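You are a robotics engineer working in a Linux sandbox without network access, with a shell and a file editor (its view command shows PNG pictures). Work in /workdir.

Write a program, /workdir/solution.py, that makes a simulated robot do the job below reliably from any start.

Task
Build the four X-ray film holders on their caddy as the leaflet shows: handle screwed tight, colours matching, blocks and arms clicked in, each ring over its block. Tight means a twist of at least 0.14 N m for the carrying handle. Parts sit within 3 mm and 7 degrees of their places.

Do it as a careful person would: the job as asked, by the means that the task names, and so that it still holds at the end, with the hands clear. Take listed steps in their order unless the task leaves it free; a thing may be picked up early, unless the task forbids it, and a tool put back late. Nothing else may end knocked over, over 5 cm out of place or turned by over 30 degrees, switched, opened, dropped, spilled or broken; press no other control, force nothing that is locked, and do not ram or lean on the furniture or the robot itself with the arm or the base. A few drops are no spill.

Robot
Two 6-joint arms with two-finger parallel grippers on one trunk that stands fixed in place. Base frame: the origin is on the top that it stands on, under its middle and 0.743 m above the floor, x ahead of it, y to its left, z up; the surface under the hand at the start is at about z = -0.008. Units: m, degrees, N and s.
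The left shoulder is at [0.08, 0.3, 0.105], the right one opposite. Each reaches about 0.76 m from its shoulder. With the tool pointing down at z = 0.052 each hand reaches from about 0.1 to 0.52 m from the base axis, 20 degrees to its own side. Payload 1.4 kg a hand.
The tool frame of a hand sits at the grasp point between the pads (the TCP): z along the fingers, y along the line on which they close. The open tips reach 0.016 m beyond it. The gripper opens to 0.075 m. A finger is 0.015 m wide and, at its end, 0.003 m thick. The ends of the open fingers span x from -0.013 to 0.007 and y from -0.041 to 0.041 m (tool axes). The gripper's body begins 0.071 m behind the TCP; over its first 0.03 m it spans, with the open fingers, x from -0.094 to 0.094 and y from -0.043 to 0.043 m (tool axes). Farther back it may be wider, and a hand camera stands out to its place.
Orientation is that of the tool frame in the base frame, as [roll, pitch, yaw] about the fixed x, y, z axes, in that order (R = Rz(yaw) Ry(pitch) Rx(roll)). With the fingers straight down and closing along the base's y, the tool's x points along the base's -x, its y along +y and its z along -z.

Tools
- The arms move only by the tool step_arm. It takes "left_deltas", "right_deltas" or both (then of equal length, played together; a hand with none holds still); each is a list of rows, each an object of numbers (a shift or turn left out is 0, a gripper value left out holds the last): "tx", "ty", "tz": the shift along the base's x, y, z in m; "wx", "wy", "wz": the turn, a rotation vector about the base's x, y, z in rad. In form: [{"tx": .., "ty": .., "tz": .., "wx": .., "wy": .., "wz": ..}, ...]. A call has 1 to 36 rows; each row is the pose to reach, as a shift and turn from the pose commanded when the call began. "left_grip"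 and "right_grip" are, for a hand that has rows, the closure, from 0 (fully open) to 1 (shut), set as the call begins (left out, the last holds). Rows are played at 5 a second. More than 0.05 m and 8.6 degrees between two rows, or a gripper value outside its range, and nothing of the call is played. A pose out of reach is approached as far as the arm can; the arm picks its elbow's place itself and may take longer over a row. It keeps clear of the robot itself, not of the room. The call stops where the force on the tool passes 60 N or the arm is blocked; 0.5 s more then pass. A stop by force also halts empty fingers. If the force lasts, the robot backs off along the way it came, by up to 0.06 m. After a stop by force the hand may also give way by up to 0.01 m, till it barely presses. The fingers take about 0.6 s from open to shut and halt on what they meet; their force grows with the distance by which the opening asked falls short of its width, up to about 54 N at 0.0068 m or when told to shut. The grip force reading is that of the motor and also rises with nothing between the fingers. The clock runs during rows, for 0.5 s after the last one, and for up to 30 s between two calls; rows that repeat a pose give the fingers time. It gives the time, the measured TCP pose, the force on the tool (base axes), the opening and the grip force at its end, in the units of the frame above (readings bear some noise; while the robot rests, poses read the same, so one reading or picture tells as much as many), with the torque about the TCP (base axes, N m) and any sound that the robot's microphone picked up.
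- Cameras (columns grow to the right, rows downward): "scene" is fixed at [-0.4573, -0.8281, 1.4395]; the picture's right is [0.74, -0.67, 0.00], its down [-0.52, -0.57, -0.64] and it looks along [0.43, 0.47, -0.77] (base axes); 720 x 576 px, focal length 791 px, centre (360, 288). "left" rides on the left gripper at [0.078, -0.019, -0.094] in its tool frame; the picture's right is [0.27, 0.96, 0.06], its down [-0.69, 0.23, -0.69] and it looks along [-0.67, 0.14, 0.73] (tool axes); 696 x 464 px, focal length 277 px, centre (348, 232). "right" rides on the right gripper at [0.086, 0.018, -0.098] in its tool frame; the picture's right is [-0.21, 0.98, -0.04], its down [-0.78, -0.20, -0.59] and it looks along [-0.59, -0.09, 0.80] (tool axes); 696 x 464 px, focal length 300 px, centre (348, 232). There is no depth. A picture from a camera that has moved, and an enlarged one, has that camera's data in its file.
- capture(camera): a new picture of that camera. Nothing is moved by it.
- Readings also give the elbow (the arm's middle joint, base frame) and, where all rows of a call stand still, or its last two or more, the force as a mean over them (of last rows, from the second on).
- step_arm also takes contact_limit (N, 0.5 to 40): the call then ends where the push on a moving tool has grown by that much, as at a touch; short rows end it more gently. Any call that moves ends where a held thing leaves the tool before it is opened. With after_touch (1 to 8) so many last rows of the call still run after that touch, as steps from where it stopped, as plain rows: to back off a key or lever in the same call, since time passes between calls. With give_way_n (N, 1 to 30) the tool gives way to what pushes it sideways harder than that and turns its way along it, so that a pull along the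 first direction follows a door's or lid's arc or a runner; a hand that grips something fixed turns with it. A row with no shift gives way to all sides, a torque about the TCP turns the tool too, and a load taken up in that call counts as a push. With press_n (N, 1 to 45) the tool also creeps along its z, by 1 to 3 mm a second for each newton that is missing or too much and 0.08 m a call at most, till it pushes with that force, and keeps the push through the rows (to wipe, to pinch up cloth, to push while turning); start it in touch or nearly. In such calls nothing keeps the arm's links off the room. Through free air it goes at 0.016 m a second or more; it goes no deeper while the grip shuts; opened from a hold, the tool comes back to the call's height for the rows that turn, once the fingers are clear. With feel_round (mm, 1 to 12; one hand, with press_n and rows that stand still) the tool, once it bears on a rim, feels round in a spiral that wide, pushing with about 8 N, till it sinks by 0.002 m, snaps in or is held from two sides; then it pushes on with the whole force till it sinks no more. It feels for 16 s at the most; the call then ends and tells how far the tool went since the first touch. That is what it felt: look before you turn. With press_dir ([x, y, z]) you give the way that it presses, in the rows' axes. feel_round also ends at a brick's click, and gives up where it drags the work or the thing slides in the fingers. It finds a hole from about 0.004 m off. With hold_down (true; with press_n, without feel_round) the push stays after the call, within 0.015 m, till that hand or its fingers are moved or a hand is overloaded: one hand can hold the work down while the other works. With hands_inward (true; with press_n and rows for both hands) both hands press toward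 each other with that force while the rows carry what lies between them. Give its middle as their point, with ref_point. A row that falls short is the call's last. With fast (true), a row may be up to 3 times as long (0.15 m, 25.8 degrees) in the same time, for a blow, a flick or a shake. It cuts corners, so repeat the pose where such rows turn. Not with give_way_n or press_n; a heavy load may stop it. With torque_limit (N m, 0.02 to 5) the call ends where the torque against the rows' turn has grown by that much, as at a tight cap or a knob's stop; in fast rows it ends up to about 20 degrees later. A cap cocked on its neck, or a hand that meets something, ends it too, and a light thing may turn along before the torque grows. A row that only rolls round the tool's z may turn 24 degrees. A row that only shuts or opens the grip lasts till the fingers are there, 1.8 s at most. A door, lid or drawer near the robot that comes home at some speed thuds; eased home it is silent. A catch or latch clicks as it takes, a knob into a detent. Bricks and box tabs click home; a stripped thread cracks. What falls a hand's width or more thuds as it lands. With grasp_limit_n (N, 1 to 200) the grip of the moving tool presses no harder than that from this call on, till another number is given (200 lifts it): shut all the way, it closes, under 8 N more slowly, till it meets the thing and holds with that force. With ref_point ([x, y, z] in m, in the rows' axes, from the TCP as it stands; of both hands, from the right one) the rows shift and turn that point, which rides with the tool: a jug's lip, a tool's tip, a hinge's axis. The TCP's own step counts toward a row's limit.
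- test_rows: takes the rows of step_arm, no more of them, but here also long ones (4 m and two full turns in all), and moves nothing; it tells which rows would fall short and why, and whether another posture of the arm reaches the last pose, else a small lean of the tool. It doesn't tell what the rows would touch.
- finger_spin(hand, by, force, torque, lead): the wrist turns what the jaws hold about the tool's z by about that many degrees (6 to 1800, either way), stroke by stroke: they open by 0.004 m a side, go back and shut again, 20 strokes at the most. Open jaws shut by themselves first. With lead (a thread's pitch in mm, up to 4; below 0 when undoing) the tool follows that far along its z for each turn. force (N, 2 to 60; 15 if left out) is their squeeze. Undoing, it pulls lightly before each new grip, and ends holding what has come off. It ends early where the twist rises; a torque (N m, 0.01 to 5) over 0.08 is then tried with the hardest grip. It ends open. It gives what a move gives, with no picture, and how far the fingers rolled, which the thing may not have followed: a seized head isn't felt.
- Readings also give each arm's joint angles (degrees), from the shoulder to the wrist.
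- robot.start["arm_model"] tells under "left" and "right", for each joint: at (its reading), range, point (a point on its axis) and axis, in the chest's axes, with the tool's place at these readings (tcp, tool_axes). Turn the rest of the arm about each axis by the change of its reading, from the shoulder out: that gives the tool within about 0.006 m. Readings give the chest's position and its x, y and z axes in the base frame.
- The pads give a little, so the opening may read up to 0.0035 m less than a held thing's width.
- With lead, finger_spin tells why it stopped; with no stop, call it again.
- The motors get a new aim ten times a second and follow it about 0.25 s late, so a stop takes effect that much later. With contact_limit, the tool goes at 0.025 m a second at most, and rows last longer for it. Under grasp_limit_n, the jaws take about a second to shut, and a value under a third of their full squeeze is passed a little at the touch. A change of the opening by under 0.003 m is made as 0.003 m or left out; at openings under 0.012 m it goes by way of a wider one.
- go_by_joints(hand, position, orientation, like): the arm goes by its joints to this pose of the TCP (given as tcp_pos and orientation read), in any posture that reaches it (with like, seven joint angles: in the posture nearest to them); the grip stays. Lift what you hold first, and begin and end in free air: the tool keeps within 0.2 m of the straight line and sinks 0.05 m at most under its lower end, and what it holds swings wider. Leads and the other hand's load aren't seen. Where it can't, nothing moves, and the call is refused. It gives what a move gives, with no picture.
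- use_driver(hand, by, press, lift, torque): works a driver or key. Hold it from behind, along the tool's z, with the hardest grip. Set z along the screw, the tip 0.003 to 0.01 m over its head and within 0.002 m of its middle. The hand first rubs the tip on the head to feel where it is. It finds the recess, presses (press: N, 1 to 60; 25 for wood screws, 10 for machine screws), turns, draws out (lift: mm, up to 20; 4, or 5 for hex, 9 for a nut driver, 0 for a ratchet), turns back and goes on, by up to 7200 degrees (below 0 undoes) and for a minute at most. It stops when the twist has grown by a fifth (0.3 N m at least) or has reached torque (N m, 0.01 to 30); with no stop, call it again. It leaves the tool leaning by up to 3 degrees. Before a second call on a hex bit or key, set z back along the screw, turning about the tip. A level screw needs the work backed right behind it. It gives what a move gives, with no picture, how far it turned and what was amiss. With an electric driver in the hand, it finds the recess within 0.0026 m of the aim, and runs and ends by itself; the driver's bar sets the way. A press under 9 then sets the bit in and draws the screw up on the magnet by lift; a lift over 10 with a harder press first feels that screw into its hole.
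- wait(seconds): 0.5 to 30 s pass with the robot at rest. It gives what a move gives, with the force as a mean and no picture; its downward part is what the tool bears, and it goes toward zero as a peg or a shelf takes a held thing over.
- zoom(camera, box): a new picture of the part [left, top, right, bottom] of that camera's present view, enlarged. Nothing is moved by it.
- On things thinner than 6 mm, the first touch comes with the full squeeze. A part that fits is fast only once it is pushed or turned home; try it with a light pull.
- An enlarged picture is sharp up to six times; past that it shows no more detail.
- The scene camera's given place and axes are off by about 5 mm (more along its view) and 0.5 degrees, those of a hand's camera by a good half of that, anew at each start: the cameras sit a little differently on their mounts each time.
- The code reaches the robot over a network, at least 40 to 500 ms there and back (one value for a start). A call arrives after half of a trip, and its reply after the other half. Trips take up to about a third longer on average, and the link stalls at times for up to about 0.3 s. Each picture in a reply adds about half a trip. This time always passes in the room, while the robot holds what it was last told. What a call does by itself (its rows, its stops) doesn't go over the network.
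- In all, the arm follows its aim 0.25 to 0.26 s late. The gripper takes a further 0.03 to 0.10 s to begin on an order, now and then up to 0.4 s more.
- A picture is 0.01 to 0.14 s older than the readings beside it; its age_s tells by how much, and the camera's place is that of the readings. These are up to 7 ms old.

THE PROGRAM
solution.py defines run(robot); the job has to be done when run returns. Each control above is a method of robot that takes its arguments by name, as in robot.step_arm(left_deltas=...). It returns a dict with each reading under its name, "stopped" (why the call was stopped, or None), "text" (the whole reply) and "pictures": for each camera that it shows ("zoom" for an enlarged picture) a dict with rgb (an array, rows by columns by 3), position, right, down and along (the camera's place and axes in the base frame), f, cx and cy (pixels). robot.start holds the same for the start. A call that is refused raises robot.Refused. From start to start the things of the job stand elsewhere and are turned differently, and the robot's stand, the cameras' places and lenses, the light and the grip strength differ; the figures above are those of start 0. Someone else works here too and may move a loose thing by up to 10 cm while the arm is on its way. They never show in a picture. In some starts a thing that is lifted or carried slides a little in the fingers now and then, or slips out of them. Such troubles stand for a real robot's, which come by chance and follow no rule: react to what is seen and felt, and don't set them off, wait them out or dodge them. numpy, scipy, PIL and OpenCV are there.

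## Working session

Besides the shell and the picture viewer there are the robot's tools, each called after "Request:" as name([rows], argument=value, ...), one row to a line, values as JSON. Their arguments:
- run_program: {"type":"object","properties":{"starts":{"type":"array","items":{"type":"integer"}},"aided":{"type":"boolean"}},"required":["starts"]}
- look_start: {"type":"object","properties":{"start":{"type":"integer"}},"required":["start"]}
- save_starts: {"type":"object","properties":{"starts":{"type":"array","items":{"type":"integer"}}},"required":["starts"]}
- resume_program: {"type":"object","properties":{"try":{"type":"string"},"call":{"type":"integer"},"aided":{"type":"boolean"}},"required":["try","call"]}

Start 0 reads:
clock: 0.0
left_tcp_pos: [0.3911, 0.2955, 0.1218]
left_orientation: [-179.6, -1.6, -179.8]
left_wrist_force: [-1.3, 0.1, 0.7]
left_torque: [0.02, -0.03, 0.01]
left_opening: 0.075
left_grasp_force: 0.1
left_joint angles: [0.5, 24.6, 0.0, 75.6, 81.4, 89.6, 0.6]
left_elbow: [0.1898, 0.2991, 0.345]
right_tcp_pos: [0.3965, -0.2955, 0.1244]
right_orientation: [179.7, -1.1, 180.0]
right_wrist_force: [-0.5, 0.9, 0.1]
right_torque: [-0.02, 0.0, 0.0]
right_opening: 0.075
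right_grasp_force: 0.1
right_joint angles: [0.5, 25.5, 0.0, 73.6, 82.0, 89.7, 0.5]
right_elbow: [0.1943, -0.299, 0.3431]
chest position: [0.0001, 0.0, 0.105]
chest axes: [[1.0, 0.0, 0.0], [0.0, 1.0, 0.0], [0.0, 0.0, 1.0]]
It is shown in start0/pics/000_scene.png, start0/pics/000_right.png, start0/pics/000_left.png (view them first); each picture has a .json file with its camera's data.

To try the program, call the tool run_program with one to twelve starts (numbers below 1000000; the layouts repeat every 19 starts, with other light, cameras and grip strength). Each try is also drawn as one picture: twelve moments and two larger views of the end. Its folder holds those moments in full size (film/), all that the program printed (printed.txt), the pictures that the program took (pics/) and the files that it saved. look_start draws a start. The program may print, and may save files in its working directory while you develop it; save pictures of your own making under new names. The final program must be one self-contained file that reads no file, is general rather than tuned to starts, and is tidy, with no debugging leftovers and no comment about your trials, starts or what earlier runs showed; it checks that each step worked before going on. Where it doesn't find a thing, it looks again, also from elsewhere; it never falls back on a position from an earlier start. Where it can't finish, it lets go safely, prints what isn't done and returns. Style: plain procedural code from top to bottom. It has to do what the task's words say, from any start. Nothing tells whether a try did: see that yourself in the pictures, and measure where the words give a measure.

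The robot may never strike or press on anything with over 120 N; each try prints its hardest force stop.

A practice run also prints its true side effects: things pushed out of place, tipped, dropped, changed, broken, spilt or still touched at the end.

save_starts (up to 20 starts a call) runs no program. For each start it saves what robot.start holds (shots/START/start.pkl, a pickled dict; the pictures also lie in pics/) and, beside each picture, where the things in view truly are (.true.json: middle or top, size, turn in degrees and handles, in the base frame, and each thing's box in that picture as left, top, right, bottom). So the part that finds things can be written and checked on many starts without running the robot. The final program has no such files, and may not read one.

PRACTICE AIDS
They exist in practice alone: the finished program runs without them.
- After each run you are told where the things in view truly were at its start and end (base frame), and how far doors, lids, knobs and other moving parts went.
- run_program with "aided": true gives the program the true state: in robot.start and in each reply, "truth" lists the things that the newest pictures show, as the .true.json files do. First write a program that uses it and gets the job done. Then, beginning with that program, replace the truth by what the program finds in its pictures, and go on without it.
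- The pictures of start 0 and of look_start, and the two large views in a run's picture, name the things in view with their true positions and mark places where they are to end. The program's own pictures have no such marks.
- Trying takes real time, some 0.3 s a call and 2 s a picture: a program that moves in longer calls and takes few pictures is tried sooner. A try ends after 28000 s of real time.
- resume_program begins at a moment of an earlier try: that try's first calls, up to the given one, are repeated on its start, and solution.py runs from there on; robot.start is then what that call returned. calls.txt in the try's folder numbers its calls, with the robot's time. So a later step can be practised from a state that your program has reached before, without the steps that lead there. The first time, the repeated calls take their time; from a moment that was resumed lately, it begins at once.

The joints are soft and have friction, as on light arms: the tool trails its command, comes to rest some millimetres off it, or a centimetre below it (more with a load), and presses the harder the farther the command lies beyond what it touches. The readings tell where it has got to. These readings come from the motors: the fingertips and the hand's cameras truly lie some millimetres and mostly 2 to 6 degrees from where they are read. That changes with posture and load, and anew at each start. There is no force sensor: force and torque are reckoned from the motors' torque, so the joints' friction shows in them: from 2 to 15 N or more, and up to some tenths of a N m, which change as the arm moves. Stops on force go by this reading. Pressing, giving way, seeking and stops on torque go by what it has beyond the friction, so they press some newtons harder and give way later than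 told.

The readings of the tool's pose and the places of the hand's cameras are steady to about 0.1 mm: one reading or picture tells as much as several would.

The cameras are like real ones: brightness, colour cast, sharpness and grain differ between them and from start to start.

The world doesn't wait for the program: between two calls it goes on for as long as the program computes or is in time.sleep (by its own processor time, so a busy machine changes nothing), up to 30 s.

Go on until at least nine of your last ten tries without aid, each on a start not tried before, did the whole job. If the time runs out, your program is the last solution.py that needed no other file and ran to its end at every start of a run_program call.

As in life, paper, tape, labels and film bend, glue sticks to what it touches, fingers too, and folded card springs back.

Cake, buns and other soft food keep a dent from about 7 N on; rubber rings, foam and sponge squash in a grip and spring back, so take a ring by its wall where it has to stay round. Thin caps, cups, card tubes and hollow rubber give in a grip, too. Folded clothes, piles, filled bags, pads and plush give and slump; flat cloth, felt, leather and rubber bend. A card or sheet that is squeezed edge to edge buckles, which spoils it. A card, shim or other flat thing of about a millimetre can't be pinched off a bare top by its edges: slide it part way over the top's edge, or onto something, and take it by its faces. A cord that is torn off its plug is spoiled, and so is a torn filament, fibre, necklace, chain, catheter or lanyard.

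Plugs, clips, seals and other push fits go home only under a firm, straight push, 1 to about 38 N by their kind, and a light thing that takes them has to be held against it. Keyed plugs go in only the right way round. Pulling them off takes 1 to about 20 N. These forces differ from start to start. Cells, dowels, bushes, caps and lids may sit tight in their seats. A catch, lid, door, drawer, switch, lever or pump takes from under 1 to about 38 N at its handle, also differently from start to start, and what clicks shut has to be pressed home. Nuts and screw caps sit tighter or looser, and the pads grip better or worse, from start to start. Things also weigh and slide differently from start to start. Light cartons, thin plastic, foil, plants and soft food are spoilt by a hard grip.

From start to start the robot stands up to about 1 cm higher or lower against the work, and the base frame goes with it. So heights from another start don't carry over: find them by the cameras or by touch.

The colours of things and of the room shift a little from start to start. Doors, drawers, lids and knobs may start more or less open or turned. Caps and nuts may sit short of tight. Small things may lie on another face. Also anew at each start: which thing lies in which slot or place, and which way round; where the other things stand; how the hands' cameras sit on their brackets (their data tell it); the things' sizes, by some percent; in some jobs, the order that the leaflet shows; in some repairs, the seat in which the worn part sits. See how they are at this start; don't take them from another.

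```bash
cd /workdir; ls -laR . | head -50; cat start0/pics/*.json; nproc; free -g; python3 -c "import cv2, numpy, scipy, sys; print(cv2.__version__, numpy.__version__, scipy.__version__, sys.version)"
```

```text
.:
total 16
drwxr-xr-x  4 agent agent 4096 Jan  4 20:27 .
drwxr-xr-x 22 root  root  4096 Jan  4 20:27 ..
drwxr-xr-x  2 agent agent 4096 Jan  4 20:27 pics
drwxr-xr-x  3 agent agent 4096 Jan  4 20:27 start0

./pics:
total 8
drwxr-xr-x 2 agent agent 4096 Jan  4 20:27 .
drwxr-xr-x 4 agent agent 4096 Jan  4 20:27 ..

./start0:
total 12
drwxr-xr-x 3 agent agent 4096 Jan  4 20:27 .
drwxr-xr-x 4 agent agent 4096 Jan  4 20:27 ..
drwxr-xr-x 2 agent agent 4096 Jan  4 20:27 pics

./start0/pics:
total 1560
drwxr-xr-x 2 agent agent   4096 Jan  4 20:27 .
drwxr-xr-x 3 agent agent   4096 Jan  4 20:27 ..
-rw-r--r-- 1 agent agent    197 Jan  1  1970 000_left.json
-rw-r--r-- 1 agent agent 434272 Jan  1  1970 000_left.png
-rw-r--r-- 1 agent agent    200 Jan  1  1970 000_right.json
-rw-r--r-- 1 agent agent 490723 Jan  1  1970 000_right.png
-rw-r--r-- 1 agent agent    198 Jan  1  1970 000_scene.json
-rw-r--r-- 1 agent agent 644356 Jan  1  1970 000_scene.png
{"position": [0.3155, 0.2762, 0.2182], "right": [-0.271, 0.9609, -0.0573], "down": [0.7093, 0.2396, 0.6629], "along": [0.6507, 0.139, -0.7465], "f": 276.9, "cx": 348.0, "cy": 232.0, "age_s": 0.055}{"position": [0.3135, -0.2791, 0.2238], "right": [0.2138, 0.9759, 0.0439], "down": [0.7919, -0.1994, 0.5772], "along": [0.5721, -0.0885, -0.8155], "f": 300.5, "cx": 348.0, "cy": 232.0, "age_s": 0.033}{"position": [-0.4573, -0.8281, 1.4395], "right": [0.7414, -0.6711, 0.0], "down": [-0.5159, -0.57, -0.6395], "along": [0.4292, 0.4741, -0.7688], "f": 791.3, "cx": 360.0, "cy": 288.0, "age_s": 0.121}2
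               total        used        free      shared  buff/cache   available
Mem:               3           0           3           0           0           3
Swap:              0           0           0
4.12.0 2.3.5 1.16.1 3.13.15 (main, Aug  5 2026, 12:25:43) [GCC 15.3.0]
```

View /workdir/start0/pics/000_scene.png

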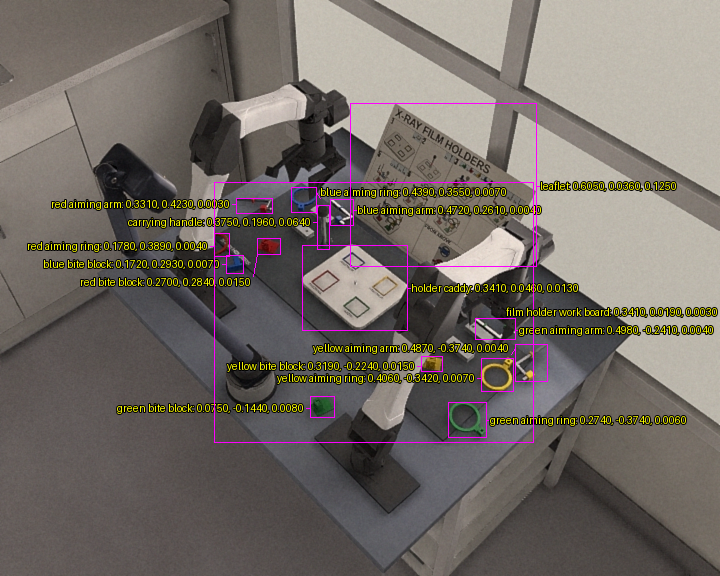

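View /workdir/start0/pics/000_right.png

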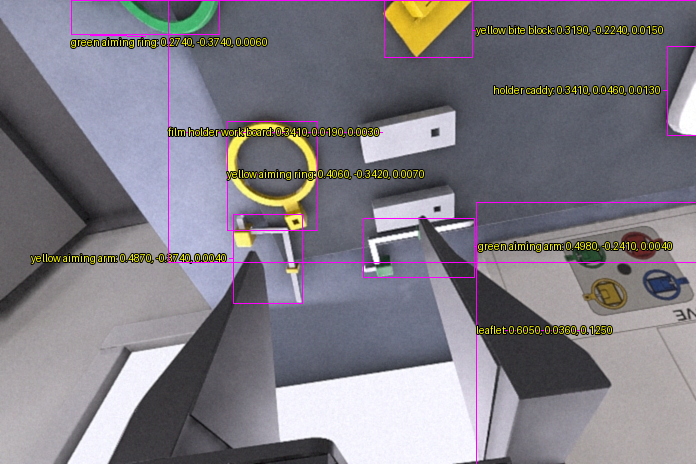

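View /workdir/start0/pics/000_left.png

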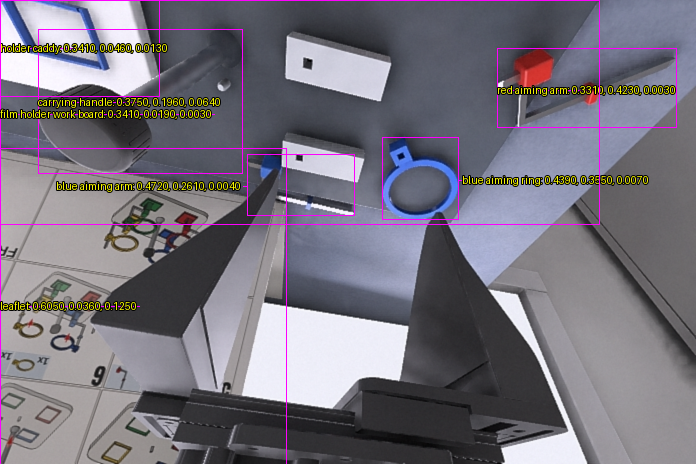

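Request:
save_starts(starts=[0,1,2,3,4,5,6,7,8,9,10,11,12,13,14,15,16,17,18])

```text
shots/0: start.pkl, pics/000_scene.true.json, pics/000_right.true.json, pics/000_left.true.json
shots/1: start.pkl, pics/000_scene.true.json, pics/000_right.true.json, pics/000_left.true.json
shots/2: start.pkl, pics/000_scene.true.json, pics/000_right.true.json, pics/000_left.true.json
shots/3: start.pkl, pics/000_scene.true.json, pics/000_right.true.json, pics/000_left.true.json
shots/4: start.pkl, pics/000_scene.true.json, pics/000_right.true.json, pics/000_left.true.json
start 5: the simulator could not run this start; take another
shots/6: start.pkl, pics/000_scene.true.json, pics/000_right.true.json, pics/000_left.true.json
shots/7: start.pkl, pics/000_scene.true.json, pics/000_right.true.json, pics/000_left.true.json
shots/8: start.pkl, pics/000_scene.true.json, pics/000_right.true.json, pics/000_left.true.json
shots/9: start.pkl, pics/000_scene.true.json, pics/000_right.true.json, pics/000_left.true.json
shots/10: start.pkl, pics/000_scene.true.json, pics/000_right.true.json, pics/000_left.true.json
shots/11: start.pkl, pics/000_scene.true.json, pics/000_right.true.json, pics/000_left.true.json
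shots/12: start.pkl, pics/000_scene.true.json, pics/000_right.true.json, pics/000_left.true.json
shots/13: start.pkl, pics/000_scene.true.json, pics/000_right.true.json, pics/000_left.true.json
shots/14: start.pkl, pics/000_scene.true.json, pics/000_right.true.json, pics/000_left.true.json
shots/15: start.pkl, pics/000_scene.true.json, pics/000_right.true.json, pics/000_left.true.json
shots/16: start.pkl, pics/000_scene.true.json, pics/000_right.true.json, pics/000_left.true.json
shots/17: start.pkl, pics/000_scene.true.json, pics/000_right.true.json, pics/000_left.true.json
shots/18: start.pkl, pics/000_scene.true.json, pics/000_right.true.json, pics/000_left.true.json
```

```bash
cd /workdir; ls -R shots | head -30; cat shots/0/pics/*scene*.true.json
```

```text
shots:
0
1
10
11
12
13
14
15
16
17
18
2
3
4
6
7
8
9

shots/0:
pics
start.pkl

shots/0/pics:
000_left.json
000_left.png
000_left.true.json
000_right.json
000_right.png
{"time_s": 0.0, "things": [{"name": "blue aiming ring", "centre": [0.439, 0.355, 0.007], "size": [0.085, 0.066, 0.014], "yaw": -138.0, "tilt": 0, "foot_top_z": [0.0, 0.014], "box": [291, 187, 316, 212]}, {"name": "yellow aiming ring", "centre": [0.406, -0.342, 0.007], "size": [0.085, 0.066, 0.014], "yaw": 7.0, "tilt": 0, "foot_top_z": [0.0, 0.014], "box": [481, 358, 513, 391]}, {"name": "red aiming ring", "centre": [0.178, 0.389, 0.004], "size": [0.085, 0.066, 0.014], "yaw": 93.0, "tilt": 10, "foot_top_z": [-0.009, 0.018], "box": [214, 233, 229, 256]}, {"name": "green aiming ring", "centre": [0.274, -0.374, 0.006], "size": [0.085, 0.066, 0.014], "yaw": -88.0, "tilt": 10, "foot_top_z": [-0.008, 0.02], "box": [448, 402, 486, 437]}, {"name": "carrying handle", "centre": [0.375, 0.196, 0.064], "size": [0.027, 0.027, 0.128], "yaw": 35.0, "tilt": 0, "foot_top_z":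 [0.0, 0.128], "box": [317, 205, 329, 249]}, {"name": "blue bite block", "centre": [0.172, 0.293, 0.007], "size": [0.039, 0.025, 0.031], "yaw": 154.0, "tilt": 79, "foot_top_z": [-0.008, 0.023], "box": [226, 255, 243, 273]}, {"name": "blue aiming arm", "centre": [0.472, 0.261, 0.004], "size": [0.049, 0.016, 0.105], "yaw": 175.0, "tilt": 93, "foot_top_z": [-0.013, 0.02], "box": [330, 199, 353, 225]}, {"name": "yellow bite block", "centre": [0.319, -0.224, 0.015], "size": [0.031, 0.041, 0.031], "yaw": -146.0, "tilt": 0, "foot_top_z": [0.0, 0.031], "box": [421, 356, 442, 371]}, {"name": "yellow aiming arm", "centre": [0.487, -0.374, 0.004], "size": [0.049, 0.016, 0.105], "yaw": 83.0, "tilt": 88, "foot_top_z": [-0.008, 0.016], "box": [515, 344, 547, 381]}, {"name": "red bite block", "centre": [0.27, 0.284, 0.015], "size": [0.035, 0.045, 0.031], "yaw": 26.0, "tilt": 0, "foot_top_z": [0.0, 0.031], "box": [257, 238, 280, 254]}, {"name": "red aiming arm", "centre": [0.331, 0.423, 0.003], "size": [0.049, 0.016, 0.105], "yaw": -143.0, "tilt": 95, "foot_top_z": [-0.014, 0.02], "box": [236, 198, 272, 213]}, {"name": "green bite block", "centre": [0.075, -0.144, 0.008], "size": [0.041, 0.033, 0.031], "yaw": 168.0, "tilt": 0, "foot_top_z": [-0.008, 0.023], "box": [310, 396, 334, 417]}, {"name": "green aiming arm", "centre": [0.498, -0.241, 0.004], "size": [0.049, 0.016, 0.105], "yaw": -176.0, "tilt": 87, "foot_top_z": [-0.008, 0.017], "box": [475, 318, 515, 339]}, {"name": "holder caddy", "centre": [0.341, 0.046, 0.013], "size": [0.203, 0.174, 0.025], "yaw": -89.0, "tilt": 0, "foot_top_z": [0.0, 0.025], "box": [302, 245, 407, 330]}, {"name": "film holder work board", "centre": [0.341, 0.019, 0.003], "size": [0.775, 0.291, 0.022], "yaw": -89.0, "tilt": 0, "foot_top_z": [-0.008, 0.015],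 "box": [214, 182, 533, 442]}, {"name": "leaflet", "centre": [0.605, 0.036, 0.125], "size": [0.42, 0.193, 0.265], "yaw": -88.0, "tilt": 0, "foot_top_z": [-0.008, 0.258], "box": [350, 103, 536, 266]}]}
```

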